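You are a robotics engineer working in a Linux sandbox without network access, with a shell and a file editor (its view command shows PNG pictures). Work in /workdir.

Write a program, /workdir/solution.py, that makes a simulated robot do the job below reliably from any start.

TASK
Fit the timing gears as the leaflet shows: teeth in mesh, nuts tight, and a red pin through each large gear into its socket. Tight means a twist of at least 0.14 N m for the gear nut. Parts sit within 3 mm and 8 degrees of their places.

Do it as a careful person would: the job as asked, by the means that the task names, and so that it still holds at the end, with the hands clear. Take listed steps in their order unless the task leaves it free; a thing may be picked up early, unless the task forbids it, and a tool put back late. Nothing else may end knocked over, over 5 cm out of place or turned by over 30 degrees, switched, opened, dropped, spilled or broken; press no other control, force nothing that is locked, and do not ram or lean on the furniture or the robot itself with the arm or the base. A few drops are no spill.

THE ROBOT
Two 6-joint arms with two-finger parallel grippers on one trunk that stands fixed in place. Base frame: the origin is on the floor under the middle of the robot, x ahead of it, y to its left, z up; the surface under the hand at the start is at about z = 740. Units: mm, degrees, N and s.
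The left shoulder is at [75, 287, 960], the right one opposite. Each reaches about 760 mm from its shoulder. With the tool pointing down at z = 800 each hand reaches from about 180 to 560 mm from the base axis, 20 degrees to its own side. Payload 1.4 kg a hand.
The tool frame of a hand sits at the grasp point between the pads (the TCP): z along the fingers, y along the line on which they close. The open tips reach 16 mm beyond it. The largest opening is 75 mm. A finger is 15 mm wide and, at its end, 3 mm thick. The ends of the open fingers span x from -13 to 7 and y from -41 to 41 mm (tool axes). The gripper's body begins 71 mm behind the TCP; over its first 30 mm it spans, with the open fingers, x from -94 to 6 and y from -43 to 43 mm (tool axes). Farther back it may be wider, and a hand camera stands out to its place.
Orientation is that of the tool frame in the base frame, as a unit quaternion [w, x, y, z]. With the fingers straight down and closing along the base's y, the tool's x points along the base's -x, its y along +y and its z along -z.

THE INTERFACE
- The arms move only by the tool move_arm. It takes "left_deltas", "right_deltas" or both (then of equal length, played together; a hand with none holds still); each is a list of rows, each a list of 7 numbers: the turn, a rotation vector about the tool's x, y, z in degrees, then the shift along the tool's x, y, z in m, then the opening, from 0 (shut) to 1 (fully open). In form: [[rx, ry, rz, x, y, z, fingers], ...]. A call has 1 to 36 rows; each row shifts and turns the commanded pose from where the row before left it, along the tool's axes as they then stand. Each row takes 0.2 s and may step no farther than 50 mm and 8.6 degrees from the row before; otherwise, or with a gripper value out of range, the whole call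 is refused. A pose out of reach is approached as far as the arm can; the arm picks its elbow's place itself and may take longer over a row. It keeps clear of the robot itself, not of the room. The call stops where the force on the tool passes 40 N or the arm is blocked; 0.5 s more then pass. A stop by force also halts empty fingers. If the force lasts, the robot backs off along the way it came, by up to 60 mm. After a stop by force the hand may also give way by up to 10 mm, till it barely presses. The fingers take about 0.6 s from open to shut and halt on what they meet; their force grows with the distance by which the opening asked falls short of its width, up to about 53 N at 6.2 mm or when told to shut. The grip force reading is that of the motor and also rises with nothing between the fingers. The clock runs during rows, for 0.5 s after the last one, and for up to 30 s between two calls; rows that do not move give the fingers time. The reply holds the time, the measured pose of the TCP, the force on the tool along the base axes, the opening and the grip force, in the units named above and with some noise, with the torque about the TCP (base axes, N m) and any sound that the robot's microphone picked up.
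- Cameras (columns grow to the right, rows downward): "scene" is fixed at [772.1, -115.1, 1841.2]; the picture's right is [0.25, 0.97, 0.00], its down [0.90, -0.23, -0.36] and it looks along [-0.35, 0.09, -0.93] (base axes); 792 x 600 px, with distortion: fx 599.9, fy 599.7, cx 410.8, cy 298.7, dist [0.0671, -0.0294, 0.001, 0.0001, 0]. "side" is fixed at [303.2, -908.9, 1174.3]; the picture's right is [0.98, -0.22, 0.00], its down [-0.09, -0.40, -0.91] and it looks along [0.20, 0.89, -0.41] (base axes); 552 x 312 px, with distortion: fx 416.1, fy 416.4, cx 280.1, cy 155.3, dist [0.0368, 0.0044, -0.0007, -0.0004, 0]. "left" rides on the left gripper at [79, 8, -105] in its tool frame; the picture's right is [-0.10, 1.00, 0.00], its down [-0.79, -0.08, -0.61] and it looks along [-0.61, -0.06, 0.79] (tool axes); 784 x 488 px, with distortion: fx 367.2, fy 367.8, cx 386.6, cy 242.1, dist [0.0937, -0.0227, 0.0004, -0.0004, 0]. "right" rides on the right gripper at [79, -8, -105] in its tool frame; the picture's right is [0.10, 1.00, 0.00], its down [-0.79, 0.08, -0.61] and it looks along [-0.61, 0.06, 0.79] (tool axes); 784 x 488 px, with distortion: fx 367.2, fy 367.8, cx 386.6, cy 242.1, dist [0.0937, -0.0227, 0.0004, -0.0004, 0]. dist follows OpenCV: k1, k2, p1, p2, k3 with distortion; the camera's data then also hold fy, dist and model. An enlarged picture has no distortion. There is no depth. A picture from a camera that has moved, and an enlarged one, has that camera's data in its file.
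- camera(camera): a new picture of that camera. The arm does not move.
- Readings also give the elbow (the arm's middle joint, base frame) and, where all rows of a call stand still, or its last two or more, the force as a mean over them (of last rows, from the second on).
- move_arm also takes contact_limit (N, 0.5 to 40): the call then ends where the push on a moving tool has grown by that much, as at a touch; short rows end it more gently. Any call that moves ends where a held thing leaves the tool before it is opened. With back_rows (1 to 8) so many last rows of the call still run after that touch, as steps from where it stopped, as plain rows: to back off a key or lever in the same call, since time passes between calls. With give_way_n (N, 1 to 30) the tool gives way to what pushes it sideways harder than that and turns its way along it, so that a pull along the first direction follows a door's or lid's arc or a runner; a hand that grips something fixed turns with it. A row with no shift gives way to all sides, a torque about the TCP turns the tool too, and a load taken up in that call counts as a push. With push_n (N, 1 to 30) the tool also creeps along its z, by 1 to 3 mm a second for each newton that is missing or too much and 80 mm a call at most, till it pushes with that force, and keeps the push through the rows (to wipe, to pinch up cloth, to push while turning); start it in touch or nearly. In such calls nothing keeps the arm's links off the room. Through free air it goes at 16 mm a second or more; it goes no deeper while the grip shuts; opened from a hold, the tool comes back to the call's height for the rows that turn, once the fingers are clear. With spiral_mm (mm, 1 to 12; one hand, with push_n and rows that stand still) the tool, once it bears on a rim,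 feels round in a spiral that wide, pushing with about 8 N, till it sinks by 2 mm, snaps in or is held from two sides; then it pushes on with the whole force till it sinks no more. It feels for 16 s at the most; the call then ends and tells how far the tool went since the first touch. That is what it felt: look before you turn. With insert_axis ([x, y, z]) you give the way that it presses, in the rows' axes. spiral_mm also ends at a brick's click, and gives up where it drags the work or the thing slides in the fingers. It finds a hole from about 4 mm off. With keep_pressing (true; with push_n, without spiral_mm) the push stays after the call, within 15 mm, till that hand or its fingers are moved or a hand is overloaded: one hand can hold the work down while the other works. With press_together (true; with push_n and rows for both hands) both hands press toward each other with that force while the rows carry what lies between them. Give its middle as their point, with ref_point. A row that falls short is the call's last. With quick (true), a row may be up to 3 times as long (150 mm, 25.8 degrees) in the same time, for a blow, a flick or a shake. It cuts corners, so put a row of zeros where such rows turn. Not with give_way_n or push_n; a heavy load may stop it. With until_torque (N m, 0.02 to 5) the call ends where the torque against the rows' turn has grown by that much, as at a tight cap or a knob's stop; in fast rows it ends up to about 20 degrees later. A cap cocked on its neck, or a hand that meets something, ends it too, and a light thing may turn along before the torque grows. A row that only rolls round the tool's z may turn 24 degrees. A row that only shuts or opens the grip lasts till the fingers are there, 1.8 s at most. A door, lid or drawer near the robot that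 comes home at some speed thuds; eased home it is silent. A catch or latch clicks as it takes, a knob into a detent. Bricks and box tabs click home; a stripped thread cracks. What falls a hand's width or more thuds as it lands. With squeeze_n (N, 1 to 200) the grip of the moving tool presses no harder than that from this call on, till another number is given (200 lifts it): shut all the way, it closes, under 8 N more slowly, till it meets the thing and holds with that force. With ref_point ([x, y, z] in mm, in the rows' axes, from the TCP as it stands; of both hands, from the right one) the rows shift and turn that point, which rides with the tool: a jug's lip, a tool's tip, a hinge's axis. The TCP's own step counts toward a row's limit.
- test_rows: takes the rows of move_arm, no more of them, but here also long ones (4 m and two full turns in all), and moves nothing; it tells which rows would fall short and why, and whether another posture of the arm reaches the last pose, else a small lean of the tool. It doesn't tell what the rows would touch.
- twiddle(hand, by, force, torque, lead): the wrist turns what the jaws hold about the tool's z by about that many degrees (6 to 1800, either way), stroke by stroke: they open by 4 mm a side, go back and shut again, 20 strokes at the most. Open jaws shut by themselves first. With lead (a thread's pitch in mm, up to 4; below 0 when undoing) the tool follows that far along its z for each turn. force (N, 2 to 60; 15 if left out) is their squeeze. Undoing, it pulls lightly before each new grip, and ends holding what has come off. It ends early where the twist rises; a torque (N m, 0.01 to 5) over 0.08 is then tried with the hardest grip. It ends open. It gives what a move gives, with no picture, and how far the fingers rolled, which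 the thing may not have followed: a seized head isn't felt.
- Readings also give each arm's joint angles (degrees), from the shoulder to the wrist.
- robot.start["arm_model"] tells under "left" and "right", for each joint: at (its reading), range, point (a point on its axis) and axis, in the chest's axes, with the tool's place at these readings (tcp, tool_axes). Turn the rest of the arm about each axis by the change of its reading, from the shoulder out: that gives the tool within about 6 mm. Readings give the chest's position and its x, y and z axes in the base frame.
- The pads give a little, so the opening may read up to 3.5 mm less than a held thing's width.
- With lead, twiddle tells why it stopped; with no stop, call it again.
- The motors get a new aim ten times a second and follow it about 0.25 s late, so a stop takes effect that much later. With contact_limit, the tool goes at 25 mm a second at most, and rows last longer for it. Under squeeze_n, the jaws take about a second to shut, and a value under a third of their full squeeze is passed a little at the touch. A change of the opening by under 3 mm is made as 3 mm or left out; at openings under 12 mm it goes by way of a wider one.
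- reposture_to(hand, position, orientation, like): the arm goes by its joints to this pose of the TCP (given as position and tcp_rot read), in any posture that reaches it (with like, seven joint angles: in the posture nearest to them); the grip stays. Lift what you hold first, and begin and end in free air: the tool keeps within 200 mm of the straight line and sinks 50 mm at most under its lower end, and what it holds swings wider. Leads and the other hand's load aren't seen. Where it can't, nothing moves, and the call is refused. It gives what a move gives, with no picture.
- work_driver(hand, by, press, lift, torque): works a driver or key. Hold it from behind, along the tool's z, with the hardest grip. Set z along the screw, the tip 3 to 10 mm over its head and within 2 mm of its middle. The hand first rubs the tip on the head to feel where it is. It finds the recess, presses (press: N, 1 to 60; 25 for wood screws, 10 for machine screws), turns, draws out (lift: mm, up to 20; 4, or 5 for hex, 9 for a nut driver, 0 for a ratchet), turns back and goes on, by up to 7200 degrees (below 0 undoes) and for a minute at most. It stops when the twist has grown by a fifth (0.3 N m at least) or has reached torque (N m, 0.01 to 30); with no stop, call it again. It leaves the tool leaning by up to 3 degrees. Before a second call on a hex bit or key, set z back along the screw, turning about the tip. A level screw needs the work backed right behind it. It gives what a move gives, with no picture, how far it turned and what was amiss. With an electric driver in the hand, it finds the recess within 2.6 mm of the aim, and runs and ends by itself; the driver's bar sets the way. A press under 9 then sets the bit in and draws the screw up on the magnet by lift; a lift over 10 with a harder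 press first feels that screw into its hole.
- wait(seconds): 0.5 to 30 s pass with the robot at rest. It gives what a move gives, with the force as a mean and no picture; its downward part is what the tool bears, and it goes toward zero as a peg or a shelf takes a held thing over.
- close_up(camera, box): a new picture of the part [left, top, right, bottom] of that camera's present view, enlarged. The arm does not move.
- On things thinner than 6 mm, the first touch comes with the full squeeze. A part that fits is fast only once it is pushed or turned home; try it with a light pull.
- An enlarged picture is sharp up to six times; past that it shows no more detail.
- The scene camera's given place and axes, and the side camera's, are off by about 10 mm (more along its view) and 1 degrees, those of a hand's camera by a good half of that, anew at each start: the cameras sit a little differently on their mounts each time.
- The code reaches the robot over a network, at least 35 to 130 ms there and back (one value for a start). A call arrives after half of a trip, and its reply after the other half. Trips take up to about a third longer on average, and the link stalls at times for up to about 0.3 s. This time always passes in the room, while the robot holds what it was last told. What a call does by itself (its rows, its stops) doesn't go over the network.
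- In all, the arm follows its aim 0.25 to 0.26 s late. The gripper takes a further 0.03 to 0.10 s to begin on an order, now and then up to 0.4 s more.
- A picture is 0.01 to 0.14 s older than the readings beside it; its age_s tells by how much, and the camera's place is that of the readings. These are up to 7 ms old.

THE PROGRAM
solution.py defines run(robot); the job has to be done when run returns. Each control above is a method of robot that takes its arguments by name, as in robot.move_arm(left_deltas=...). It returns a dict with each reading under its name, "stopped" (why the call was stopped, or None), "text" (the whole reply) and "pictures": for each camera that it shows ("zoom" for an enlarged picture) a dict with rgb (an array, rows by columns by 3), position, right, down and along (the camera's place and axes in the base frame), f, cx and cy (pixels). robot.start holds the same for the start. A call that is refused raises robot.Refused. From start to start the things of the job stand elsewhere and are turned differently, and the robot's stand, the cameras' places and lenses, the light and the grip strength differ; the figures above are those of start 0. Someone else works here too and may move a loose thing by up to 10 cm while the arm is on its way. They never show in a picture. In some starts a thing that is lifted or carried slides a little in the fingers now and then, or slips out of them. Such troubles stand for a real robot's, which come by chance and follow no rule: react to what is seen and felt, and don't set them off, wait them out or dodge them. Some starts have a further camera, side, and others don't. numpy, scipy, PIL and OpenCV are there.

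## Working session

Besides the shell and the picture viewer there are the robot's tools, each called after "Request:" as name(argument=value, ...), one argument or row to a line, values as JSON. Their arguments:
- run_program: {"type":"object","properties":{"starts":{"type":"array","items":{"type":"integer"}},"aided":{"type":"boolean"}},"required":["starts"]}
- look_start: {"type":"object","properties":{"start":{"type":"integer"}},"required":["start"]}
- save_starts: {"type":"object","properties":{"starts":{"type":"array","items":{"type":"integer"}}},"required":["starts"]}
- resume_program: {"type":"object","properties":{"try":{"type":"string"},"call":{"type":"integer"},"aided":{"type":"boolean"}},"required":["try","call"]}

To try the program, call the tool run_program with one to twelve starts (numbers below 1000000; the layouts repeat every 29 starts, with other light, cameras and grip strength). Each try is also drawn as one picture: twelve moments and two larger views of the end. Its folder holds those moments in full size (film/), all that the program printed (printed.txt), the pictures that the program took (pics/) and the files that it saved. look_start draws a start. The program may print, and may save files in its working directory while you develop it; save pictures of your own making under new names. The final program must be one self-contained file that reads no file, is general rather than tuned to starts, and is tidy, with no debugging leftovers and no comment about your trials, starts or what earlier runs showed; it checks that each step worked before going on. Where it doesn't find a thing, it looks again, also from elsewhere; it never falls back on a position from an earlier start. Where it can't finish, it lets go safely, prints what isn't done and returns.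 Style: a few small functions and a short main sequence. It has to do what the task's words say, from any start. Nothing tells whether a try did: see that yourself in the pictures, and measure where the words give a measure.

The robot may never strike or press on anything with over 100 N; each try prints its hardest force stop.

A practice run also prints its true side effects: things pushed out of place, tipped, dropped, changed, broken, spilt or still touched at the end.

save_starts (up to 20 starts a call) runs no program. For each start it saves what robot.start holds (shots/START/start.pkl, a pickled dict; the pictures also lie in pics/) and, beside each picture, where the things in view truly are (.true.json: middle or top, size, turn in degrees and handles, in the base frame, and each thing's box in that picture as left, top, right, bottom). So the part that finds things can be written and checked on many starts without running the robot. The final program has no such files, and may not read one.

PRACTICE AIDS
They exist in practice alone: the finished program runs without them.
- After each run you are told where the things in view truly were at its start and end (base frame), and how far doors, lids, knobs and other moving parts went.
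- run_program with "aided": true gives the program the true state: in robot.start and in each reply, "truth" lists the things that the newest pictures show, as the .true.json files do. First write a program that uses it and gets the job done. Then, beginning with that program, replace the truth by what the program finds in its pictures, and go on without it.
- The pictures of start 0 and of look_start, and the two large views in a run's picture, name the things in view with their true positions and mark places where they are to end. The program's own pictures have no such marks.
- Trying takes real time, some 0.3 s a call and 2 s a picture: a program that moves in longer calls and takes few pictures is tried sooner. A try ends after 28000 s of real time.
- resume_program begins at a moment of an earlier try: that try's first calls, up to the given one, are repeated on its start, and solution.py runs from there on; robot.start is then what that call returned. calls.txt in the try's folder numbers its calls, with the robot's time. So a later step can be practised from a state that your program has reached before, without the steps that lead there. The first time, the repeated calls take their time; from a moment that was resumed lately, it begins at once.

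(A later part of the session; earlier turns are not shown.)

```bash
cd /workdir; cat src/d_vision.py src/e_camera.py src/f_arm.py
```

```text
# ---------------------------------------------------------------- vision

GOOD_FIT = 0.45  # the share of a shape's edges that a picture has to show
FIXED = [0.1] * 3 + [0.03] * 3  # how far a thing may be from a pose that is known


class View:
    """An enlarged picture, in which shapes are fitted to the edges. M is a thing's pose in the camera's frame."""

    def __init__(self, picture):
        self.rgb, self.f = np.asarray(picture['rgb']), picture['f']
        self.centre = np.array([picture['cx'], picture['cy']])
        self.size = np.array(self.rgb.shape[1::-1])
        axes = Rotation.from_matrix(np.array([picture[k] for k in ('right', 'down', 'along')]).T)
        self.given = pose(axes.as_matrix(), np.array(picture['position']) - TABLE * Z)
        self.covered = np.zeros(self.rgb.shape[:2], np.uint8)
        self.cache = {}

    def pixels(self, points):
        return points[..., :2] / np.maximum(points[..., 2:], 5) * self.f + self.centre

    def cover(self, points, margin=1.0):
        """Leaves out what lies behind the hull of these points."""
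        hull = cv2.convexHull(np.round(self.pixels(points)).astype(np.int32))
        cv2.fillConvexPoly(self.covered, hull, 1)
        cv2.polylines(self.covered, [hull], True, 1, 3 + int(2 * margin * self.f / max(points[:, 2].mean(), 100)))

    def shows(self, points):
        uv = self.pixels(points)
        inside = (uv > 4).all(-1) & (uv < self.size - 5).all(-1) & (points[..., 2] > 20)
        u, v = np.moveaxis(np.clip(uv, 0, self.size - 1).astype(int), -1, 0)
        return inside & (self.covered[v, u] == 0)

    def colours(self, points):
        u, v = self.pixels(points[self.shows(points)]).round().astype(int).T
        return cv2.blur(self.rgb, (3, 3))[v, u].astype(float)

    def gradients(self, shrink, blur):
        if (shrink, blur) not in self.cache:
            small = cv2.resize(self.rgb, None, fx=1 / shrink, fy=1 / shrink, interpolation=cv2.INTER_AREA)
            tone = cv2.GaussianBlur(16 * np.sqrt(small.astype(np.float32) + 8), (0, 0), blur)
            self.cache[shrink, blur] = cv2.Sobel(tone, -1, 1, 0) / 8, cv2.Sobel(tone, -1, 0, 1) / 8
        return self.cache[shrink, blur]

    def grain(self, shrink):
        """The direction of the edges as a doubled angle (cosine, sine), fading where they are faint."""
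        if shrink not in self.cache:
            gx, gy = self.gradients(shrink, 0.7)
            power = (gx * gx + gy * gy).sum(2) + 30
            self.cache[shrink] = np.dstack([(gx * gx - gy * gy).sum(2) / power, 2 * (gx * gy).sum(2) / power])
        return self.cache[shrink]

    def outline(self, shape, M, screen):
        """The visible edge points of a shape, with their normals in the picture."""
        eye = inv(M)[:3, 3]
        points, tangents = shape.edges(eye)
        keep = np.flatnonzero(self.shows(apply(M, points)))
        keep = keep[~hidden(points[keep], eye, shape.rings) & ~screen(points[keep])]
        cells = np.round(self.pixels(apply(M, points[keep])) * norm(eye) / self.f / 0.8)
        keep = keep[np.sort(np.unique(cells, axis=0, return_index=True)[1])]  # where points crowd, one counts
        seen = apply(M, points[keep])
        along = self.pixels(seen + 0.1 * tangents[keep] @ M[:3, :3].T) - self.pixels(seen)
        return points[keep], along[:, ::-1] * [1, -1] / (norm(along, axis=1, keepdims=True) + 1e-9)

    def motion(self, M, points):
        """The pixels of the points, and how they move with a nudge of the thing."""
        uv = self.pixels(apply(M, points))
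        return uv, np.stack([self.pixels(apply(M @ nudge(0.01 * e), points)) - uv for e in np.eye(6)], -1) / 0.01

    def nearest_edges(self, uv, normals, reach):
        """For each point: how far along its normal the picture has an edge, and how clear that is."""
        steps = np.arange(-np.ceil(reach) - 1, np.ceil(reach) + 1.1, 0.5)
        at = (uv[:, None] + steps[:, None] * normals[:, None]).astype(np.float32)
        gx, gy = (cv2.remap(g, at, None, cv2.INTER_CUBIC) for g in self.gradients(1, 1.0 if reach < 5 else 1.6))
        nx, ny = normals[:, None, :1], normals[:, None, 1:]
        edge = norm(gx * nx + gy * ny, axis=-1) - norm(gx * ny - gy * nx, axis=-1)
        before, middle, after = edge[:, :-2], edge[:, 1:-1], edge[:, 2:]
        peaks = np.where((middle >= before) & (middle > after) & (middle > 1), middle, 0)
        best = (np.sqrt(peaks) * np.exp(-1.4 * (steps[1:-1] / reach) ** 2)).argmax(1)
        a, b, c, peak = (values[np.arange(len(uv)), best] for values in (before, middle, after, peaks))
        fraction = np.clip(0.25 * (a - c) / np.minimum(a - 2 * b + c, -1e-6), -0.5, 0.5)
        return steps[best + 1] + fraction, np.minimum(peak / 6, 1)

    def search(self, shape, M, spread, screen):
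        """A rough search within the covariance spread: (score, pose, step in pixels, the spread that is left)."""
        points, normals = self.outline(shape, M, screen)
        if len(points) < 20:
            return -1.0, M, 1, spread
        every = len(points) // 300 + 1
        points, normals = points[::every], normals[::every]
        uv, moves = self.motion(M, points)
        modes = moves @ np.linalg.cholesky(spread)
        reach = 3 * norm(modes.mean(0), 2) + 4
        bends = modes - modes.mean(0)
        _, sizes, ways = np.linalg.svd(bends.reshape(-1, 6) / np.sqrt(len(uv)), full_matrices=False)
        step = int(np.clip(max(reach / 24, sizes[0] / 4, self.f / norm(M[:3, 3]) / 2.5) + 0.5, 1, 8))
        half = int(min(reach / step, 40))
        pad = half + 30
        padded = np.pad(self.grain(step), ((pad, pad), (pad, pad), (0, 0)))
        windows = np.lib.stride_tricks.sliding_window_view(padded, (2 * half + 1,) * 2, (0, 1))
        wanted = np.c_[normals[:, 0] ** 2 - normals[:, 1] ** 2, 2 * normals.prod(1)].astype(np.float32) / len(uv)
        offsets = np.stack(np.meshgrid(*[np.arange(-half, half + 1) * step] * 2), -1)
        penalty = 0.04 * (offsets ** 2).sum(-1) / reach ** 2
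        counts = [min(int(2.5 * size / (1.2 * step) + 0.5), 7) for size in sizes[:2]]
        best = -1.0, uv
        for amounts in itertools.product(*[np.arange(-n, n + 1) * 2.5 / (n + 0.5) for n in counts]):
            bent = uv + bends @ (amounts @ ways[:2])
            cells = np.round((bent + 0.5) / step - 0.5).astype(int) + 30
            u, v = np.clip(cells, 0, np.array(windows.shape[1::-1]) - 1).T
            scores = np.tensordot(wanted, windows[v, u], 2) - penalty - 0.004 * np.dot(amounts, amounts)
            if scores.max() > best[0]:
                best = scores.max(), bent + offsets.reshape(-1, 2)[scores.argmax()]
        found = M
        for _ in range(2):
            uv, moves = self.motion(found, points)
            moves, trust = moves.reshape(-1, 6), 4 / len(uv) / step ** 2
            left = inv(trust * moves.T @ moves + inv(spread))
            pull = trust * moves.T @ (best[1] - uv).ravel() - inv(spread) @ twist(inv(M) @ found)
            found = found @ nudge(left @ pull)
        return best[0], found, step, left

    def fit(self, shape, M, spread, screen):
        """The pose near M at which the shape lies best on the edges: (score, pose, information matrix)."""
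        score, found, step, left = self.search(shape, M, spread, screen)
        if step > 3:
            score, found, step, _ = self.search(shape, found, inv(inv(9 * left) + inv(spread)), screen)
        for k, reach in enumerate([2 * step + 2, 2 * step + 1, step + 2, step + 1.5, 2, 2]):
            if k % 3 == 0:
                points, normals = self.outline(shape, found, screen)
            if score < 0 or len(points) < 20:
                return 0.0, M, np.zeros((6, 6))
            uv, moves = self.motion(found, points)
            gaps, clear = self.nearest_edges(uv, normals, reach)
            moves, change = (moves * normals[..., None]).sum(1), np.zeros(6)
            home = inv(spread) @ twist(inv(M) @ found)
            for _ in range(5):
                weights = clear / (1 + ((gaps - moves @ change) / (0.3 * reach)) ** 2) * (2 / reach) ** 3
                information = moves.T @ (moves * weights[:, None])
                change = np.linalg.solve(information + inv(spread), moves.T @ (weights * gaps) - home)
            found = found @ nudge(change)
        return np.mean(clear * (abs(gaps - moves @ change) < 0.9)), found, information


class Camera:
    """A camera whose true pose is learnt from what it sees: pose(x), for errors x with covariance P."""

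    def __init__(self, robot, name):
        self.robot, self.name = robot, name
        picture = robot.start['pictures'][name]
        self.whole, self.barrel = View(picture), picture.get('dist', [0])[0]
        self.x, self.P = np.zeros(6), np.diag(np.square([8, 8, 14, 1, 1, 1.0]))

    def pose(self, x=None):
        return self.whole.given @ nudge(self.x if x is None else x)

    def look(self, point, radius):
        """An enlarged picture of the ball of this radius around a point."""
        seen, size = apply(inv(self.pose()), point), self.whole.size
        ray = seen[:2] / max(seen[2], 20)
        middle = self.whole.centre + self.whole.f * ray * (1 + self.barrel * min(ray @ ray, 1))
        half = size / 2 * np.clip(2 * radius * self.whole.f * (1 + ray @ ray) / max(norm(seen), 20) / size[1], 1 / 6, 1)
        middle = np.clip(middle, half, size - half)
        box = [float(v) for v in (*(middle - half), *(middle + half))]
        return View(self.robot.close_up(camera=self.name, box=box)['pictures']['zoom'])

    def locate(self, view, shape, guesses, sigma, rings=(), held=False):
        """Fits a shape that is expected at one of the guesses, give or take sigma, among the rings: (score, pose).

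        The poses lie in the world, or in the tool's frame if the thing is held. A good fit calibrates the camera.
        """
        eye, count = self.eye if held else self.pose, len(self.x)
        start, P = np.r_[self.x, np.zeros(6)], block_diag(self.P, np.diag(np.square(sigma)))
        fits, here = [], self.pose()
        for guess in guesses:
            def place(x, guess=guess, middle=shift(apply(guess, shape.points.mean(0)))):
                return inv(eye(x[:count])) @ middle @ nudge(x[count:]) @ inv(middle) @ guess

            def screen(points, T=here @ place(start)):
                return hidden(apply(T, points), here[:3, 3], np.reshape(rings, (-1, 6)))
            G = slope(place, start)
            fits.append((*view.fit(shape, place(start), G @ P @ G.T + 1e-4 * np.eye(6), screen), place))
        score, found, information, place = max(fits, key=lambda fit: fit[0])
        information = information @ inv(np.eye(6) + np.diag(np.square([0.1] * 3 + [0.05] * 3)) @ information)
        rough = np.where(np.greater(sigma, 0.5), 10, 1)  # a rough guess at the thing tells nothing about the camera
        x, P = start, block_diag(self.P, np.diag(np.square(rough * sigma)))
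        for _ in range(2):
            G = slope(place, x)
            gain = P @ G.T @ information @ inv(np.eye(6) + G @ P @ G.T @ information)
            x = start + gain @ (twist(inv(place(x)) @ found) + G @ (x - start))
        if score >= GOOD_FIT:
            P = P - gain @ G @ P
            self.x, self.P = x[:count], (P + P.T)[:count, :count] / 2
        return score, eye(x[:count]) @ place(x)


# ---------------------------------------------------------------- the arms

LINKS = [(0, 0, 0), (20, 0, 0), (0, 0, 264), (-60, 0, 245), (0, 0, 74.1), (0, 0, 0)]
TOOL = np.array([44, 0, 166.2])
LIMITS = np.array([[-148, -88, 0, -88, 2, -118], [173, 118, 175, 88, 178, 118]], float)
STRAIGHT = np.degrees(np.arctan2(60, 245))  # the angle of a straight elbow
FRICTION = np.array([0.17, 0.38, 0.19, 0.14, 0.18, 0.21])  # degrees by which a joint trails its aim
SOFTNESS = np.array([0.72, 0.72, 0.72, 1.4, 5.7, 5.7])  # degrees by which a joint yields to 1 N m

# What is learnt of an arm: where its base is; each joint's zero, sag, play and passing error; its camera's mount.
BASE, ZERO, SAG, PLAY, PASSING, MOUNT = slice(0, 3), *(slice(k, k + 6) for k in range(3, 33, 6))
PASSING_SIGMA = np.array([0.1, 0.06, 0.08, 0.12, 0.15, 0.15])
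ARM_MEAN = np.r_[[0] * 9, 0, 0.05, 0.05, 0.1, 0.1, 0, 0.15, 0, 0, 0, 0.1, 0.1, [0] * 12]
ARM_SIGMA = np.r_[25, 25, 2, [2.2] * 6, 0.01, 0.08, 0.1, 0.3, 0.3, 0.3, 0.1, 0.03, 0.05, 0.05, 0.15, 0.15,
                  PASSING_SIGMA, 4, 4, 6, 0.4, 0.4, 0.4]


def tool_turn(yaw, pitch):
    """The fingers point down, tipped toward yaw by pitch, and close along a level line."""
    return rot(Z, yaw) @ rot(Y, 180 - pitch)


def leverage(joints, point):
    """The torque on each joint from a weight of 1 N at the point."""
    arms, axes = point - joints[:, 0], joints[:, 1]
    return (arms[:, 0] * axes[:, 1] - arms[:, 1] * axes[:, 0]) / 1000


def eased(start, path):
    """Adds points to a path so that the heavy joints go slowly, and more so at its ends; else the arm keeps swaying."""
    points = np.array([start, *path])
    travel = np.r_[0, np.cumsum(abs(np.diff(points, axis=0))[:, :4].max(1) + 1e-6)]
    marks = [0]
    for goal in travel[1:]:
        while marks[-1] < goal:
            pace = min(7, 2 + marks[-1] / 2, 1 + (travel[-1] - marks[-1]) / 3)
            marks.append(goal - (goal - marks[-1]) * (1 - 1 / np.ceil((goal - marks[-1]) / pace)))
    return np.stack([np.interp(marks[1:], travel, joint) for joint in points.T], 1)


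class Arm(Camera):
    """An arm and its camera. Poses are true ones in the world; q are the joint angles as the motors read them."""

    def __init__(self, robot, name):
        super().__init__(robot, name)
        self.side = 1 if name == 'left' else -1
        self.root = np.array([60, 300 * self.side, 960 - TABLE])
        self.axes = np.array([-self.side * Z, Y, Y, Y, -self.side * X, -self.side * Z])
        self.x, self.P = ARM_MEAN.copy(), np.diag(ARM_SIGMA ** 2)
        self.lean, self.droop, self.load, self.swaying = np.zeros(6), np.zeros(3), 0.0, False
        self.order = self.read(robot.start)
        self.q, self.opening = self.solve(self.order), min(self.width, 75)
        self.mount = inv(self.order) @ self.whole.given
        self.terms = self.error_terms(self.q, self.lean)
        self.part, self.hold = None, np.eye(4)  # what the hand holds, and its pose in the tool's frame

    def chain(self, q):
        """The tool's pose, and each joint's place and axis."""
        R, p, joints = np.eye(3), self.root, []
        for link, axis, angle in zip(LINKS, self.axes, q - [0, 0, 0, 0, 90, 0]):
            p, R = p + R @ link, R @ rot(axis, angle)
            joints.append((p, R @ axis))
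        return pose(R, p + R @ TOOL), np.array(joints)

    def solve(self, T):
        """The joint angles of the nominal arm for tool poses; out of reach, the elbow is all but straight."""
        wrist = T[..., :3, 3] - T[..., :3, :3] @ TOOL - self.root
        swing = np.arctan2(wrist[..., 1], wrist[..., 0])
        cos, sin = np.cos(swing)[..., None], np.sin(swing)[..., None]
        out, across = cos * T[..., 0, :3] + sin * T[..., 1, :3], cos * T[..., 1, :3] - sin * T[..., 0, :3]
        pitch = np.arctan2(out[..., 2], T[..., 2, 2]) % (2 * np.pi)
        r, z = norm(wrist[..., :2], axis=-1) - 20 - 74.1 * np.sin(pitch), wrist[..., 2] - 74.1 * np.cos(pitch)
        upper, fore = 264, np.hypot(245, 60)
        bend = np.arccos(np.clip((r * r + z * z - upper ** 2 - fore ** 2) / (2 * upper * fore), -1, 0.993))
        shoulder = np.arctan2(r, z) - np.arctan2(fore * np.sin(bend), upper + fore * np.cos(bend))
        elbow = bend + np.radians(STRAIGHT)
        side, roll = np.arcsin(np.clip(-across[..., 2], -1, 1)), np.arctan2(across[..., 0], across[..., 1])
        angles = [-self.side * swing, shoulder, elbow, pitch - shoulder - elbow, -self.side * side, -self.side * roll]
        return np.degrees(np.stack(angles, -1)) + [0, 0, 0, 0, 90, 0]

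    def error_terms(self, q, lean):
        """The matrix that gives the joints' errors from x."""
        T, joints = self.chain(q)
        places = joints[:, 0]
        weights = [(1, 15, places[1:3].mean(0)), (2, 10, places[2:4].mean(0)), (3, 9, places[4]),
                   (5, 7, places[5] + 80 * T[:3, 2]), (5, self.load, T[:3, 3])]
        torques = sum(weight * leverage(joints, at) * (np.arange(6) <= last) for last, weight, at in weights)
        terms = np.zeros((6, len(self.x)))
        terms[:, ZERO] = terms[:, PASSING] = np.eye(6)
        terms[:, SAG], terms[:, PLAY] = np.diag(torques), -np.diag(lean)
        return terms

    def tool(self, x=None):
        x = self.x if x is None else x
        return shift(x[BASE]) @ self.chain(self.q + self.terms @ x)[0]

    def eye(self, x=None):
        """The camera's pose in the tool's frame."""
        return self.mount @ nudge((self.x if x is None else x)[MOUNT])

    def pose(self, x=None):
        return self.tool(x) @ self.eye(x)

    def held(self):
        return self.tool() @ self.hold

    def lowest(self, T):
        """The height of what hangs lowest with the tool at T."""
        tips = [(0, y, 16) for y in (-self.opening / 2, self.opening / 2)]
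        load = [apply(self.hold, hull) for hull in self.part.hulls()] if self.part else []
        return apply(T, np.vstack([tips, *load]))[:, 2].min()

    def rough_readings(self, T):
        return self.solve(shift(-self.x[BASE]) @ T) - self.x[ZERO]

    def readings_for(self, T):
        """The readings at which the tool, coming from where it is, is truly at T."""
        true = self.solve(shift(-self.x[BASE]) @ T)
        lean = np.clip(self.lean + (true - self.q - self.terms @ self.x) / 0.15, -1, 1)
        return true - self.error_terms(true, lean) @ self.x

    def read(self, reply):
        w, *xyz = reply[self.name + '_tcp_rot']
        self.width = reply[self.name + '_width']
        return pose(Rotation.from_quat([*xyz, w]).as_matrix(), np.array(reply[self.name + '_position']) - TABLE * Z)

    def moved(self, path):
        """Notes that the joints have gone along this path."""
        travel = 0
        for q in path:
            self.lean = np.clip(self.lean + (q - self.q) / 0.15, -1, 1)
            travel, self.q = travel + abs(q - self.q), q
        self.swaying |= travel[:4].max() > 3
        fade = np.ones(len(self.x))
        fade[PASSING] = np.exp(-travel / 10 - 0.3 * np.minimum(travel, 0.5))
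        self.x, self.P = fade * self.x, np.outer(fade, fade) * self.P
        self.P[PASSING, PASSING] += np.diag(PASSING_SIGMA ** 2 * (1 - fade[PASSING] ** 2))
        self.terms = self.error_terms(self.q, self.lean)

    def come_to_rest(self):
        """Waits till the arm has stopped swaying, which would put a picture off."""
        for _ in range(5):
            before, reading = self.chain(self.q)[0], self.read(self.robot.wait(seconds=0.5))
            self.moved([self.solve(reading)])
            if norm((reading - before)[:3, 3]) < 0.35:
                break
        self.swaying = False

    def look(self, point, radius):
        if self.swaying:
            self.come_to_rest()
        view = super().look(point, radius)
        self.moved([self.solve(view.given @ inv(self.mount))])
        for block in finger_blocks(self.width):
            view.cover(apply(inv(self.eye()), block))
        view.cover(apply(inv(self.eye()), list(itertools.product((6, -94), (-70, 70), (-55, -75)))))
        return view

    def locate(self, *arguments, held=False):
        """Where a fit is poor, tries whether the arm is farther off than it was thought to be."""
        x, P = self.x, self.P
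        score, T = super().locate(*arguments, held=held)
        if score < 0.65 and not held:
            kept, self.x, self.P = (self.x, self.P), x, P + np.diag(0.2 * ARM_SIGMA) ** 2
            wider = super().locate(*arguments)
            if wider[0] > max(score + 0.1, 0.55):
                return wider
            self.x, self.P = kept
        return score, T

    def aim(self, q):
        """Where to aim the soft joints so that they come to q, bearing the load; a load below 0 presses down."""
        T, joints = self.chain(q)
        return q - SOFTNESS * self.load * leverage(joints, apply(T, 12 * Z))

    def order_to(self, q):
        """The rows that bring the commanded pose to these joint angles."""
        goal = self.chain(self.solve(shift(self.droop) @ self.chain(q)[0]))[0]
        step, self.order = twist(inv(self.order) @ goal), goal
        count = int(max(norm(step[:3]) / 48, norm(step[3:]) / 8.4)) + 1
        ways = [rot(step[3:], -k / count) @ step[:3] / count / 1000 for k in range(count)]
        return [[float(v) for v in (*step[3:] / count, *way, self.opening / 75)] for way in ways]

    def rows(self, path):
        """Rows along a path of readings, with each joint aimed ahead by as much as friction holds it back."""
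        rows, push, before = [], np.zeros(6), self.q
        for q in eased(self.q, path):
            push, before = np.clip(push + (q - before) / 0.08, -1, 1), q
            rows += self.order_to(self.aim(q) + FRICTION * push)
        return rows

    def rest(self, count):
        return [[0, 0, 0, 0, 0, 0, float(self.opening / 75)]] * count

    def send(self, rows, path=(), **options):
        """Runs the rows; tells whether they ran to their end."""
        for first in range(0, len(rows), 36):
            reply = self.robot.move_arm(**{self.name + '_deltas': rows[first:first + 36]}, **options)
            reading = self.read(reply)
            cut_short = bool(reply['stopped']) or 'out of reach' in reply['text']
            if cut_short:
                break
        self.moved([*([] if cut_short else path[:-1]), self.solve(reading)])
        if cut_short:
            self.order = reading
        return not cut_short

    def follow(self, path, free=True, rest=0, **options):
        """Goes along a path of readings. In free air, what the joints fall short by is made up for from then on."""
        done = self.send(self.rows(path) + self.rest(rest), path, **options)
        if done and free:
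            self.droop += 0.3 * (self.chain(path[-1])[0] - self.chain(self.q)[0])[:3, 3]
        return done

    def sweep(self, start, goal, stride=32.0, turn=6.5):
        """A straight path in joint space, cut into rows."""
        poses = [self.chain(q)[0] for q in np.linspace(start, goal, 7)]
        steps = [twist(inv(a) @ b) for a, b in zip(poses, poses[1:])]
        count = 6 * max(max(norm(step[:3]) / stride, norm(step[3:]) / turn) for step in steps)
        return list(np.linspace(start, goal, int(count) + 2)[1:])

    def line(self, start, goal, stride=15.0, turn=6.0):
        """A straight path of the tool, cut into rows."""
        spin, way = twist(inv(start) @ goal)[3:], goal[:3, 3] - start[:3, 3]
        count = int(max(norm(way) / stride, norm(spin) / turn)) + 1
        return [self.readings_for(pose(start[:3, :3] @ rot(spin, k / count), start[:3, 3] + way * k / count))
                for k in range(1, count + 1)]

    def go(self, T, stride=15.0, **options):
        return self.follow(self.line(self.tool(), T, stride), **options)

    def settle(self, T, within):
        """Goes to T and corrects till the fingertips are that near it; tells by how much they miss it."""
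        for tries in range(5):
            miss = norm((apply(self.tool(), 12 * Z) - apply(T, 12 * Z)) * [1, 1, 0.5])
            if miss < within or tries == 4:
                return miss
            self.go(T)

    def grip(self, opening, rest=3, **options):
        self.opening = opening
        self.send(self.rest(rest), **options)
```

```bash
cd /workdir; ls; ls runs | tail -30; cat dev/wrap.py; cat dev/res.py; cat dev/skip.py; cat tools/build.sh tools/lg.sh tools/ed.py tools/st.py
```

```text
dev
old
pics
runs
shots
solution.py
src
src_023
src_026
start0
tools
023_start8
024_start5
024_start7
025_start7
026_start10
026_start17
026_start2
026_start20
026_start23
026_start24
026_start26
026_start28
026_start4
026_start5
026_start6
026_start7
027_start28
028_start6
029_start1
029_start10
029_start17
029_start2
029_start20
029_start22
029_start23
029_start24
029_start28
029_start4
029_start6
029_start7


# ======================= DEV =======================
import pickle, time, os, traceback
np.set_printoptions(suppress=True, precision=2, linewidth=220)
LOG = []; DEV = dict(depth=0, n=0, t=0, bench=None, step=0, fits={})
class Rec:
    def __init__(s, robot): s.r = robot; s.start = robot.start; s.Refused = robot.Refused
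    def __getattr__(s, name):
        if name.startswith('__') or name == 'r': raise AttributeError(name)
        f = getattr(s.r, name)
        def g(**k):
            t = time.time(); r = f(**k); DEV['n'] += 1; s.last = r; DEV['t'] = r.get('t', DEV['t'])
            LOG.append((name, '', k, {**r, 'pictures': {n: {a: b for a, b in p.items() if a != 'rgb'} for n, p in r.get('pictures', {}).items()}}, time.time() - t))
            if name != 'close_up':
                tail = [l for l in r['text'].split('\n') if ':' not in l[:32] or 'sound' in l or 'stopped' in l]
                tail = [l for l in tail if l.strip() and 'joints allow' not in l]
                if tail: say('!!', ' / '.join(tail)[:260])
            return r
        return g
def say(*a):
    with open('log.txt', 'a') as f: print('[%d t%.0f]' % (DEV['n'], DEV['t']), ' ' * DEV['depth'], *a, file=f)
def brief(a):
    if isinstance(a, Part): return a.kind.name + '@' + brief(a.T)
    if isinstance(a, (Camera, Kind)): return a.name
    if isinstance(a, np.ndarray) and a.shape == (4, 4): return '(%.1f %.1f %.1f y%.1f t%.1f)' % (*a[:3, 3], wrap(yaw_of(a)), tilt_of(a))
    if isinstance(a, (float, np.floating)): return '%.2f' % a
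    if isinstance(a, tuple): return '(' + ' '.join(map(brief, a)) + ')'
    if isinstance(a, (str, int, bool, np.bool_)): return str(a)
    return ''
def rel(T): return brief(inv(DEV['bench'].case) @ T)
def traced(name, after=None, before=False):
    f = globals()[name]
    def g(*a, **k):
        if before: say('>', name, *map(brief, a)); DEV['depth'] += 1
        try: r = f(*a, **k)
        except Trouble as e:
            if not hasattr(e, 'told'): e.told = 1; say('TROUBLE in', name, e)
            raise
        finally: DEV['depth'] -= before
        if after: say(name, after(r, *a))
        return r
    g.__name__ = name; globals()[name] = g
def axis(arm, goal):
    H = arm.held(); return 'off %s z %.1f tilt %s yaw %.1f' % ((H - goal)[:2, 3], H[2, 3], np.degrees(H[:2, 2]), wrap(yaw_of(H) - yaw_of(goal)))
traced('inspect', lambda r, b, c, p, s, *g: '%s %s %.2f%s' % (c.name, brief(p), r, ' case:' + rel(p.T) if gap(p.middle(), b.tray()) < 0 else ''))
traced('plan_move', lambda r, b, p, g: '%s pick %s goal %s tool %s direct %s' % (r[0].name, brief(p.T @ r[1]), brief(r[2]), brief(r[2] @ r[1]), r[3]))
traced('plan_strokes', lambda r, *a: brief(tuple(r)))
traced('height_seen', lambda r, b, arm, goal: axis(arm, goal))
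traced('press', lambda r, arm, poses, force=0: '%.1f n%d at %s F %s' % (force, len(poses), rel(arm.held()), arm.robot.last[arm.name + '_wrist_force']))
traced('grasp_part', lambda r, b, arm, p, g: 'width %.1f off %s' % (arm.width, twist(inv(p.T @ g) @ arm.tool())))
traced('stroke', lambda r, arm, nut, *a: '%s %s z %.1f tip %s' % (brief(r), a[3:], nut.T[2, 3], apply(arm.tool(), 16 * Z) - nut.T[:3, 3]))
traced('survey', lambda r, b: 'missing %s clutter %d places %d shades %s' % ([(k.name, b.missing(k)) for k in KINDS if b.missing(k)], len(b.clutter), (b.places[:, 2] > 40).sum(), [round(p.shade, 2) for p in b.parts() if p.kind is LARGE]), True)
traced('see_gears', lambda r, b: 'timing %s' % [round(float(timing_error(b, s)), 1) for s in SOCKETS if s in b.fitted])
traced('calibrate', lambda r, b, a: '%s base %s zero %s mount %s' % (a.name, a.x[BASE], a.x[ZERO], a.x[MOUNT]), True)
traced('plan_drawing', lambda r, *a: brief(r) + str(r and r[2]))
for _n in 'draw_near enter drive_home leave set_down free_hands sits bring search time_gears'.split(): traced(_n, None, True)
for _n in 'swing check_grip see_held'.split(): traced(_n)
_locate = Camera.locate
def _locate_told(cam, view, shape, guesses, sigma, rings=(), held=False):
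    before = cam.tool() if isinstance(cam, Arm) else cam.pose(); DEV['best'] = None
    s, T = _locate(cam, view, shape, guesses, sigma, rings, held)
    after = cam.tool() if isinstance(cam, Arm) else cam.pose()
    if shape is CASE: say('case %s %.2f innov %s' % (cam.name, s, (after - before)[:3, 3]))
    elif held: say('held %.2f moved %s' % (s, np.r_[apply(T, shape.points.mean(0)) - apply(guesses[0], shape.points.mean(0)), twist(T @ inv(guesses[0]))[3:]]))
    elif s < GOOD_FIT: say('poor fit %.2f' % s, brief(guesses[0]))
    _, out, screen = DEV['best']; n = DEV['n']; DEV['fits'][n] = DEV['fits'].get(n, 0) + 1
    if os.path.basename(os.path.dirname(os.getcwd())) == 'runs' or os.environ.get('OV'):
        os.makedirs('ov', exist_ok=True)
        im = ((view.rgb / 255.) ** 0.7 * 255).astype(np.uint8); im[view.covered > 0, 2] //= 2
        P, nr = view.outline(shape, out[1], screen)
        if len(P):
            uv = view.pixels(apply(out[1], P)); g, c = view.nearest_edges(uv, nr, 2)
            for u, ok in zip(uv, (abs(g) < 0.9) & (c > 0.5)): cv2.circle(im, tuple(int(a) for a in np.round(u * 16)), 18, (0, 255, 0) if ok else (255, 0, 255), -1, cv2.LINE_AA, 4)
        cv2.putText(im, '%d %.2f' % (n, out[0]), (5, 25), 0, 0.8, (255, 255, 0), 2); cv2.imwrite('ov/%04d_%d.jpg' % (n, DEV['fits'][n]), im[..., ::-1], [1, 80])
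    return s, T
Camera.locate = _locate_told
_fit = View.fit
def _fit_kept(view, shape, M, spread, screen):
    out = _fit(view, shape, M, spread, screen)
    if DEV.get('best') is None or out[0] > DEV['best'][0]: DEV['best'] = out[0], out, screen
    return out
View.fit = _fit_kept
def freeze(b):
    parts = b.parts(); ix = lambda p: None if p is None else parts.index(p)
    return dict(n=DEV['n'], step=DEV['step'], start=DEV['start'], parts=[(p.kind.name, {k: v for k, v in p.__dict__.items() if k != 'kind'}) for p in parts], loose=[ix(p) for p in b.loose], fitted={k: ix(p) for k, p in b.fitted.items()},
                cams=[{k: ix(v) if k == 'part' else v for k, v in c.__dict__.items() if k not in ('robot', 'whole')} for c in (b.scene, *b.arms)], rest={k: v for k, v in b.__dict__.items() if k not in ('scene', 'arms', 'loose', 'fitted')})
def thaw(b, S):
    parts = [Part(next(k for k in KINDS if k.name == n), None) for n, d in S['parts']]
    for p, (n, d) in zip(parts, S['parts']): p.__dict__.update(d)
    b.loose = [parts[k] for k in S['loose']]; b.fitted = {k: parts[v] for k, v in S['fitted'].items()}; b.__dict__.update(S['rest'])
    for c, d in zip((b.scene, *b.arms), S['cams']): c.__dict__.update({k: parts[v] if k == 'part' and v is not None else v for k, v in d.items()})
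_attempt = attempt
def attempt(bench, step, *a):
    S = freeze(bench); S['start'] = None
    pickle.dump(S, open('state_%02d.pkl' % DEV['step'], 'wb')); say('=====', DEV['step'], step.__name__, *a, 'real %.0f cpu %.0f' % (time.time() - DEV['t0'], time.process_time())); DEV['step'] += 1
    if step.__name__ in SKIP: return SKIP[step.__name__](bench, *a)
    def counted(*x):
        try: return step(*x)
        except Trouble as e: print('T%d[%d] %s' % (DEV['step'] - 1, DEV['n'], e)); say('FAILED', e); raise
    return _attempt(bench, counted, *a)
SKIP = {}; RESUME = None; LAST = 99
_run, _Bench = run, Bench
def run(robot):
    global STEPS, Bench
    robot = Rec(robot); DEV['t0'] = time.time(); S = None
    if RESUME:
        folder, k = RESUME; S = pickle.load(open('/workdir/runs/%s/state_%02d.pkl' % (folder, k), 'rb')); robot.start = pickle.load(open('/workdir/runs/%s/start.pkl' % folder, 'rb')); DEV['n'], DEV['step'] = S['n'], k
    DEV['start'] = None; pickle.dump(robot.start, open('start.pkl', 'wb'))
    STEPS = STEPS[DEV['step']:LAST]
    def Bench(r):
        DEV['bench'] = b = _Bench(r)
        if S: thaw(b, S)
        return b
    try: _run(robot); say('END'); print('end', DEV['step'], 'calls', DEV['n'], 'real %.0f' % (time.time() - DEV['t0']))
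    except Exception: say(traceback.format_exc()); print(traceback.format_exc()[-500:])
    finally: pickle.dump((robot.start, LOG), open('log.pkl', 'wb'))
RESUME=('020_start0',6)
SKIP['tighten_nut'] = lambda *a: None
#!/bin/bash
# build.sh UPTO devfiles... : src files up to that letter + dev files
cd /workdir; u=$1; shift
(for f in src/*.py; do b=$(basename $f); [[ ! ${b:0:1} > $u ]] && cat $f; done; for f in "$@"; do cat dev/$f; done) > solution.py
python3 -c "import ast;ast.parse(open('/workdir/solution.py').read())"
#!/bin/bash
awk -F'[][ ]' -v a=$2 -v b=$3 '$2>=a && $2<=b' /workdir/runs/$1/log.txt | cut -c1-${4:-170}
def sub(f,a,b,n=1):
    p='/workdir/'+(f if '/' in f else 'src/'+f); s=open(p).read(); assert s.count(a)==n,(f,a,s.count(a)); open(p,'w').write(s.replace(a,b))
def block(f,first,last,new):
    """replaces from the text first up to (not including) the text last"""
    p='/workdir/'+(f if '/' in f else 'src/'+f); s=open(p).read(); i=s.index(first); j=s.index(last,i+1) if last else len(s); open(p,'w').write(s[:i]+new+s[j:])
from lib import *
class R: pass
def thaw(run,k):
    r=R(); r.start=pickle.load(open(f'/workdir/runs/{run}/start.pkl','rb')); b=Bench(r); S=pickle.load(open(f'/workdir/runs/{run}/state_{k:02d}.pkl','rb'))
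    parts = [Part(next(k for k in KINDS if k.name == n), None) for n, d in S['parts']]
    for p, (n, d) in zip(parts, S['parts']): p.__dict__.update(d)
    b.loose = [parts[k] for k in S['loose']]; b.fitted = {k: parts[v] for k, v in S['fitted'].items()}; b.__dict__.update(S['rest'])
    for c, d in zip((b.scene, *b.arms), S['cams']): c.__dict__.update({k: parts[v] if k == 'part' and v is not None else v for k, v in d.items()})
    return b
```

```bash
cd /workdir; grep -n "=====" runs/029_start4/log.txt | cut -c1-100; tools/lg.sh 029_start4 255 345 160
```

```text
1:[0 t0]  ===== 0 get_ready real 0 cpu 0
39:[65 t86]  ===== 1 fit_bush real 88 cpu 9
70:[107 t127]  ===== 2 fit_gear cam real 132 cpu 10
106:[161 t194]  ===== 3 fit_gear idler real 192 cpu 13
382:[539 t592]  ===== 4 fit_gear pump real 707 cpu 40
426:[610 t663]  ===== 5 fit_gear crank real 781 cpu 44
465:[664 t731]  ===== 6 fit_washer cam real 845 cpu 49
498:[726 t833]  ===== 7 fit_washer idler real 931 cpu 53
[256 t294]   held 0.80 moved [-0.01 -0.04 -0.11  0.48  0.28  0.22]
[257 t294]   case left 0.74 innov [0.44 1.06 0.03]
[257 t294]   height_seen off [ 0.14 -0.23] z 30.7 tilt [ 8.38 -6.39] yaw -9.0
[258 t298]   press 16.0 n4 at (2.7 -0.1 30.9 y-35.2 t9.9) F [-7.0, 3.7, 17.4]
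[259 t300]   press 5.0 n1 at (1.0 -0.8 29.3 y-35.0 t10.5) F [-5.1, 2.7, 5.3]
[262 t302]   held 0.81 moved [-0.23 -0.01 -1.21  0.65 -0.64  0.31]
[263 t302]   case left 0.74 innov [ 0.11  0.61 -0.47]
[263 t302]   height_seen off [ 0.02 -0.22] z 30.4 tilt [ 7.89 -5.87] yaw -9.0
[264 t306]   press 23.0 n4 at (3.9 -0.7 30.9 y-37.0 t8.9) F [-9.1, 5.4, 24.7]
[265 t308]   press 5.0 n1 at (1.0 -0.9 29.1 y-36.0 t9.8) F [-1.8, 1.5, 4.2]
[267 t309]   held 0.81 moved [ 0.41  0.03 -0.58  0.11 -0.44  0.32]
[268 t309]   case left 0.70 innov [-0.38  0.68 -0.68]
[268 t309]   height_seen off [-0.21 -0.21] z 28.9 tilt [ 7.25 -5.88] yaw -9.7
[275 t316]   inspect left idler gear@(573.1 -3.3 29.6 y-37.5 t7.6) 0.82 case:(-0.2 -0.7 29.6 y-36.3 t7.6)
[280 t323]   TROUBLE in grasp_part the fingers don't get round the idler gear
[280 t323]  FAILED the fingers don't get round the idler gear
[280 t323]  > free_hands 
[283 t334]  > search 
[283 t334]   > survey 
[284 t334]    inspect scene large gear@(658.7 -246.9 -0.0 y-145.7 t0.1) 0.88
[285 t334]    inspect scene crank gear@(696.9 348.8 -0.0 y13.2 t0.0) 0.93
[286 t334]    inspect scene pin@(408.8 -259.9 -0.0 y0.0 t0.0) 0.84
[287 t334]    inspect scene pin@(472.9 -299.0 -0.0 y0.0 t0.0) 0.86
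[288 t334]    inspect scene washer@(553.1 -273.2 11.8 y89.3 t0.5) 0.78
[289 t334]    inspect scene washer@(554.2 -217.5 11.6 y89.7 t0.5) 0.82
[290 t334]    inspect scene washer@(551.8 -328.7 12.2 y89.1 t0.8) 0.84
[291 t334]    inspect scene washer@(550.7 -384.2 12.8 y87.8 t0.2) 0.81
[292 t334]    inspect scene nut@(751.5 -154.0 0.0 y4.7 t0.0) 0.65
[293 t334]    inspect scene nut@(405.7 -62.1 -0.0 y-3.0 t0.0) 0.76
[294 t334]    inspect scene nut@(712.1 -104.9 0.0 y50.7 t0.0) 0.68
[295 t334]    inspect scene nut@(393.7 0.8 -0.0 y8.1 t0.0) 0.75
[296 t334]    inspect scene idler gear@(573.1 -2.7 27.1 y-37.2 t7.3) 0.91 case:(-0.3 -0.1 27.1 y-36.1 t7.3)
[304 t334]   survey missing [] clutter 85 places 143 shades [np.float64(0.54), np.float64(1.92)]
[304 t334]  > bring  idler gear 
[304 t334]   plan_move right pick (567.9 -8.4 56.4 y22.6 t143.1) goal (573.4 -2.6 17.6 y-27.9 t0.0) tool (565.9 -7.3 46.6 y32.1 t140.0) direct True
[309 t350]   inspect right idler gear@(573.9 -3.6 28.8 y-37.3 t7.1) 0.85 case:(0.5 -0.9 28.8 y-36.2 t7.1)
[309 t350]   plan_move right pick (568.6 -9.2 58.2 y22.5 t143.1) goal (573.4 -2.6 17.6 y-27.9 t0.0) tool (565.9 -7.3 46.6 y32.1 t140.0) direct True
[311 t352]   inspect right idler gear@(573.1 -2.1 29.3 y-37.1 t7.1) 0.88 case:(-0.3 0.5 29.3 y-35.9 t7.1)
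[315 t356]   inspect right idler gear@(572.8 -2.3 28.5 y-37.1 t7.1) 0.87 case:(-0.6 0.4 28.5 y-36.0 t7.1)
[317 t359]   grasp_part width 32.5 off [-0.38 -0.04 -0.06 -0.07 -0.01 -0.01]
[320 t362]   held 0.86 moved [ 0.37 -0.01  0.5   0.11 -0.06  0.08]
[324 t366]   held 0.81 moved [-0.   -0.   -0.01 -0.03 -0.01 -0.01]
[325 t366]   case right 0.81 innov [-0.21 -0.43 -0.82]
[325 t366]  > enter  right (573.4 -2.6 17.6 y-27.9 t0.0) 62.00 1.50
[328 t369]   held 0.83 moved [ 0.03  0.01  0.09  0.02 -0.01  0.01]
[329 t369]   case right 0.81 innov [ 0.3  -0.2   0.53]
[329 t369]   height_seen off [-2.67 -1.21] z 67.3 tilt [1.86 1.09] yaw 0.0
[334 t376]   press 0.0 n1 at (-1.8 -0.5 54.0 y-26.5 t1.5) F [0.7, 0.1, -2.6]
[334 t376]  > enter  right (573.4 -2.6 17.6 y-27.9 t0.0) 42.10 1.00
[337 t378]   held 0.83 moved [ 0.05  0.01 -0.1  -0.04 -0.01 -0.02]
[338 t378]   case right 0.76 innov [-0.29  0.92  0.01]
[338 t378]   height_seen off [-1.86  1.06] z 50.4 tilt [1.46 0.51] yaw 0.1
[343 t385]   press 0.0 n1 at (-0.9 0.9 42.4 y-26.6 t1.3) F [-0.8, 1.0, -0.7]
[345 t386]   held 0.82 moved [ 0.09  0.01 -0.01 -0.03  0.02 -0.02]
```

```bash
cd /workdir; tools/lg.sh 029_start4 418 700 150 | grep -v "case \(left\|right\)" | grep -v "inspect scene" | head -120
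```

```text
[418 t461]   survey missing [] clutter 83 places 140 shades [np.float64(0.54), np.float64(1.92)]
[418 t461]  > bring  idler gear 
[418 t461]   plan_move right pick (427.7 79.7 29.5 y40.8 t145.0) goal (573.4 -2.6 17.6 y-12.2 t0.0) tool (566.5 -6.3 47.1 y27.8 t145.0) direct True
[422 t475]   poor fit 0.32 (433.6 84.8 -0.0 y0.8 t0.0)
[422 t475]   poor fit 0.34 (433.6 84.8 -0.0 y0.8 t0.0)
[422 t475]   TROUBLE in inspect the idler gear is not where it should be
[422 t475]  FAILED the idler gear is not where it should be
[422 t475]  > free_hands 
[424 t485]  > search 
[424 t485]   > survey 
[445 t485]   survey missing [] clutter 85 places 140 shades [np.float64(0.54), np.float64(1.92)]
[445 t485]  > bring  idler gear 
[445 t485]   plan_move right pick (429.8 78.0 29.5 y60.8 t145.0) goal (573.4 -2.6 17.6 y-27.9 t0.0) tool (566.8 -6.8 47.1 y32.1 t145.0) direct True
[450 t500]   inspect right idler gear@(442.8 92.3 0.1 y-0.0 t0.2) 0.71
[450 t500]   plan_move right pick (439.0 85.6 29.6 y60.0 t145.1) goal (573.4 -2.6 17.6 y-27.9 t0.0) tool (566.8 -6.8 47.1 y32.1 t145.0) direct True
[454 t504]   inspect right idler gear@(444.3 94.3 0.1 y0.6 t0.3) 0.87
[457 t507]   inspect right idler gear@(441.8 94.3 0.2 y0.8 t0.4) 0.93
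[461 t511]   grasp_part width 32.5 off [-1.21  0.56  0.25 -0.13 -0.35 -0.11]
[464 t514]   held 0.90 moved [ 2.38  0.   -0.65  0.13  0.55  0.2 ]
[469 t521]   held 0.84 moved [ 0.04  0.01  0.01 -0.03 -0.   -0.03]
[470 t521]  > enter  right (573.4 -2.6 17.6 y-27.9 t0.0) 62.00 1.50
[473 t524]   held 0.84 moved [ 0.02  0.01 -0.07 -0.    0.01 -0.02]
[474 t524]   height_seen off [-14.15  -3.49] z 82.5 tilt [ 0.28 -0.29] yaw -0.1
[477 t528]   press 0.0 n1 at (-0.7 -0.5 54.9 y-26.7 t1.4) F [1.2, 1.4, -2.6]
[477 t528]  > enter  right (573.4 -2.6 17.6 y-27.9 t0.0) 42.10 1.00
[481 t532]   held 0.81 moved [ 0.98  0.01  0.45 -0.03  0.02 -0.04]
[482 t532]   height_seen off [ 0.45 -0.01] z 50.4 tilt [0.77 0.39] yaw 0.0
[487 t539]   press 0.0 n1 at (1.3 0.7 48.4 y-26.7 t0.0) F [-0.4, -0.5, 1.9]
[489 t540]   held 0.83 moved [ 0.03 -0.01  0.02 -0.05 -0.   -0.03]
[490 t540]   height_seen off [0.9  0.51] z 48.7 tilt [-0.04  0.  ] yaw 0.1
[491 t548]   press 1.5 n27 at (0.4 1.3 46.5 y-26.5 t0.5) F [-2.2, -1.3, -0.6]
[492 t549]   press 0.0 n1 at (1.0 1.1 47.8 y-26.5 t0.2) F [-2.1, 0.0, 1.5]
[494 t550]   held 0.84 moved [ 0.01  0.01 -0.05 -0.04  0.04 -0.06]
[495 t550]   height_seen off [0.98 0.94] z 48.3 tilt [0.17 0.22] yaw 0.3
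[497 t552]   held 0.82 moved [-0.01 -0.01  0.02  0.02  0.    0.  ]
[498 t552]   height_seen off [0.8  0.58] z 48.6 tilt [0.1  0.19] yaw 0.1
[503 t557]   press 0.0 n1 at (1.2 1.1 47.1 y-26.6 t0.6) F [-0.7, -0.8, 3.4]
[504 t557]   held 0.83 moved [ 0.   -0.01 -0.   -0.01 -0.01 -0.01]
[505 t557]   height_seen off [0.81 0.67] z 47.3 tilt [-0.44 -0.3 ] yaw 0.1
[506 t564]   press 1.5 n27 at (0.6 0.9 45.5 y-26.4 t0.3) F [-0.6, -0.4, 2.4]
[507 t566]   press 0.0 n1 at (1.0 1.2 47.1 y-26.5 t0.8) F [-1.8, -0.9, 3.4]
[509 t567]   held 0.84 moved [-0.01  0.01  0.03 -0.02  0.05 -0.02]
[510 t567]   height_seen off [0.65 0.9 ] z 47.3 tilt [-0.6  -0.34] yaw 0.2
[512 t568]   held 0.83 moved [-0.06 -0.    0.08  0.03  0.    0.01]
[513 t568]   height_seen off [-2.51 -0.48] z 47.0 tilt [0.22 0.05] yaw 0.2
[518 t573]   press 0.0 n1 at (-1.6 -0.3 34.8 y-26.6 t1.2) F [0.1, -0.2, -2.0]
[518 t573]  > drive_home  right (573.4 -2.6 17.6 y-27.9 t0.0)
[519 t576]   press 4.5 n1 at (-3.9 -1.9 17.7 y-26.6 t1.8) F [-2.5, -0.7, 6.2]
[521 t577]   held 0.82 moved [ 0.02 -0.01 -0.06  0.02 -0.11 -0.01]
[522 t577]   height_seen off [-4.15 -2.45] z 17.6 tilt [1.48 0.84] yaw 0.1
[522 t577]  > leave  right idler 
[525 t581]   > sits  right idler gear@(569.2 -5.1 17.6 y-27.8 t1.7)  1.50
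[528 t582]    inspect right idler gear@(573.0 -2.9 21.5 y-27.7 t0.8) 0.88 case:(-0.4 -0.2 21.5 y-26.5 t0.8)
[532 t586]    inspect right idler gear@(573.2 -2.9 18.8 y-27.4 t0.9) 0.90 case:(-0.2 -0.3 18.8 y-26.2 t0.9)
[538 t592]  inspect right large gear@(602.2 68.9 19.6 y64.4 t1.1) 0.76 case:(27.4 72.1 19.6 y65.5 t1.1)
[539 t592]  poor fit 0.14 (573.4 -2.6 18.8 y-27.4 t0.0)
[539 t592]  inspect right idler gear@(573.1 -2.7 19.2 y-28.2 t1.1) 0.88 case:(-0.3 -0.1 19.2 y-27.0 t1.1)
[539 t592]  see_gears timing [-0.7]
[539 t592]  ===== 4 fit_gear pump real 707 cpu 40
[539 t592]  > bring  large gear 
[539 t592]   plan_move right pick (649.5 -244.3 28.5 y-15.7 t136.1) goal (598.1 -75.0 17.6 y-74.4 t0.0) tool (592.6 -83.0 46.2 y55.6 t136.0) direct Tr
[543 t599]   inspect right large gear@(655.6 -258.4 -0.2 y-146.1 t0.1) 0.79
[543 t599]   plan_move right pick (647.1 -256.0 28.8 y-16.1 t139.9) goal (598.1 -75.0 17.6 y-74.4 t0.0) tool (593.1 -82.3 46.6 y55.6 t140.0) direct Tr
[546 t602]   inspect right large gear@(655.7 -259.2 -0.3 y-146.1 t0.2) 0.80
[549 t605]   inspect right large gear@(654.8 -259.5 -0.3 y-146.1 t0.3) 0.83
[555 t612]   grasp_part width 29.0 off [-2.02  0.78  0.45 -0.46 -1.43  0.2 ]
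[559 t616]   held 0.77 moved [ 3.62 -0.01 -0.03  0.33  0.8  -0.15]
[565 t624]   held 0.76 moved [-0.07 -0.    0.19  1.76  0.22  0.98]
[566 t624]  > enter  right (598.1 -75.0 17.6 y-74.4 t0.0) 62.00 1.50
[569 t627]   held 0.75 moved [ 0.16 -0.02  0.17 -0.12 -0.23  0.09]
[570 t627]   height_seen off [-0.5  -2.44] z 71.2 tilt [1.51 0.22] yaw 0.2
[575 t634]   press 0.0 n1 at (26.4 -71.1 58.6 y-73.2 t1.0) F [0.4, -0.1, -3.5]
[578 t636]   held 0.73 moved [ 0.33  0.01 -0.3  -0.05 -0.01  0.04]
[579 t636]   height_seen off [-0.65 -0.3 ] z 58.5 tilt [1.28 0.18] yaw 0.1
[579 t636]  > enter  right (598.1 -75.0 17.6 y-74.4 t0.0) 42.10 1.00
[583 t640]   held 0.76 moved [ 0.17 -0.03  0.04  0.03 -0.01  0.06]
[584 t640]   height_seen off [ 0.23 -0.1 ] z 50.1 tilt [1.14 0.22] yaw 0.0
[589 t646]   press 0.0 n1 at (26.7 -71.3 39.0 y-73.1 t0.9) F [1.2, -0.2, -4.9]
[591 t647]   held 0.71 moved [ 0.14  0.06 -0.12 -0.02  0.33  0.2 ]
[592 t647]   height_seen off [-0.69 -0.25] z 38.3 tilt [1.45 0.46] yaw -0.1
[592 t647]  > drive_home  right (598.1 -75.0 17.6 y-74.4 t0.0)
[593 t650]   press 6.0 n1 at (26.2 -72.8 13.6 y-73.3 t1.4) F [-2.5, -1.2, 3.6]
[596 t652]   held 0.76 moved [ 0.14  0.03  0.18  0.6  -1.34  0.51]
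[597 t652]   height_seen off [-0.73 -1.17] z 16.6 tilt [ 0.34 -0.47] yaw -0.6
[597 t652]  > leave  right pump 
[600 t656]   > sits  right large gear@(597.3 -76.2 16.6 y-74.9 t0.6)  1.50
[604 t658]    inspect right large gear@(597.8 -75.0 17.6 y-75.3 t0.2) 0.83 case:(25.9 -71.8 17.6 y-74.2 t0.2)
[608 t663]  inspect right large gear@(601.8 68.9 18.2 y64.6 t0.5) 0.81 case:(27.0 72.1 18.2 y65.7 t0.5)
[609 t663]  poor fit 0.12 (573.1 -2.7 19.2 y-28.2 t1.1)
[609 t663]  inspect right idler gear@(572.9 -2.8 19.6 y-28.1 t2.1) 0.90 case:(-0.5 -0.2 19.6 y-27.0 t2.1)
[610 t663]  poor fit 0.34 (598.1 -75.0 17.6 y-75.3 t0.0)
[610 t663]  inspect right large gear@(598.4 -75.0 17.4 y-75.1 t0.6) 0.82 case:(26.5 -71.8 17.4 y-74.0 t0.6)
[610 t663]  see_gears timing [-0.5, -1.2]
[610 t663]  ===== 5 fit_gear crank real 781 cpu 44
[610 t663]  > bring  crank gear 
[610 t663]   plan_move left pick (687.3 348.3 28.6 y3.2 t136.0) goal (517.8 -1.6 17.6 y-8.3 t0.0) tool (508.7 1.5 46.2 y-18.3 t136.0) direct True
[615 t683]   inspect left crank gear@(699.5 353.4 -0.0 y13.1 t0.0) 0.91
[615 t683]   plan_move left pick (689.9 352.8 28.5 y3.1 t136.0) goal (517.8 -1.6 17.6 y-8.3 t0.0) tool (508.7 1.5 46.2 y-18.3 t136.0) direct True
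[617 t685]   inspect left crank gear@(699.3 352.4 -0.0 y13.0 t0.0) 0.89
[620 t688]   inspect left crank gear@(699.2 351.9 -0.0 y13.1 t0.0) 0.85
[622 t691]   grasp_part width 28.6 off [-0.96 -0.9   1.24  0.18 -0.55  0.13]
[625 t694]   held 0.81 moved [ 0.23  0.   -0.13  0.02  0.38  0.64]
[629 t702]   held 0.76 moved [ 0.03  0.   -0.03  0.3   0.07  0.19]
[630 t702]  > enter  left (517.8 -1.6 17.6 y-8.3 t0.0) 62.00 1.50
[632 t704]   held 0.77 moved [ 0.42  0.01  0.62  0.01 -0.02 -0.03]
[633 t704]   height_seen off [-3.71  1.77] z 62.5 tilt [ 1.18 -0.92] yaw -0.2
[638 t709]   press 0.0 n1 at (-56.2 1.6 50.7 y-7.0 t1.2) F [0.5, -0.2, -1.6]
[638 t709]  > enter  left (517.8 -1.6 17.6 y-8.3 t0.0) 42.10 1.00
[641 t711]   held 0.80 moved [ 0.05  0.01  0.21  0.11 -0.01  0.08]
[642 t711]   height_seen off [ 0.19 -0.09] z 49.5 tilt [ 0.2  -0.52] yaw -0.1
[647 t717]   press 0.0 n1 at (-55.3 1.1 34.8 y-7.0 t1.1) F [0.4, 0.3, -1.2]
[647 t717]  > drive_home  left (517.8 -1.6 17.6 y-8.3 t0.0)
[648 t719]   press 2.6 n1 at (-54.8 0.6 19.1 y-6.9 t1.3) F [-3.7, 2.4, 6.1]
[650 t720]   held 0.77 moved [ 0.12 -0.03  0.22  0.57 -0.84  0.32]
[651 t720]   height_seen off [0.06 0.17] z 18.5 tilt [ 0.02 -0.77] yaw -0.4
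[651 t720]  > leave  left crank 
[654 t724]   > sits  left crank gear@(517.9 -1.4 18.5 y-8.7 t0.8)  1.50
[658 t726]    inspect left crank gear@(517.8 -1.3 17.9 y-8.7 t0.4) 0.87 case:(-55.6 0.3 17.9 y-7.6 t0.4)
[662 t731]  inspect left large gear@(601.8 68.8 17.4 y64.7 t0.0) 0.87 case:(27.0 72.0 17.4 y65.8 t0.0)
[663 t731]  poor fit 0.13 (572.9 -2.8 19.6 y-28.1 t2.1)
```

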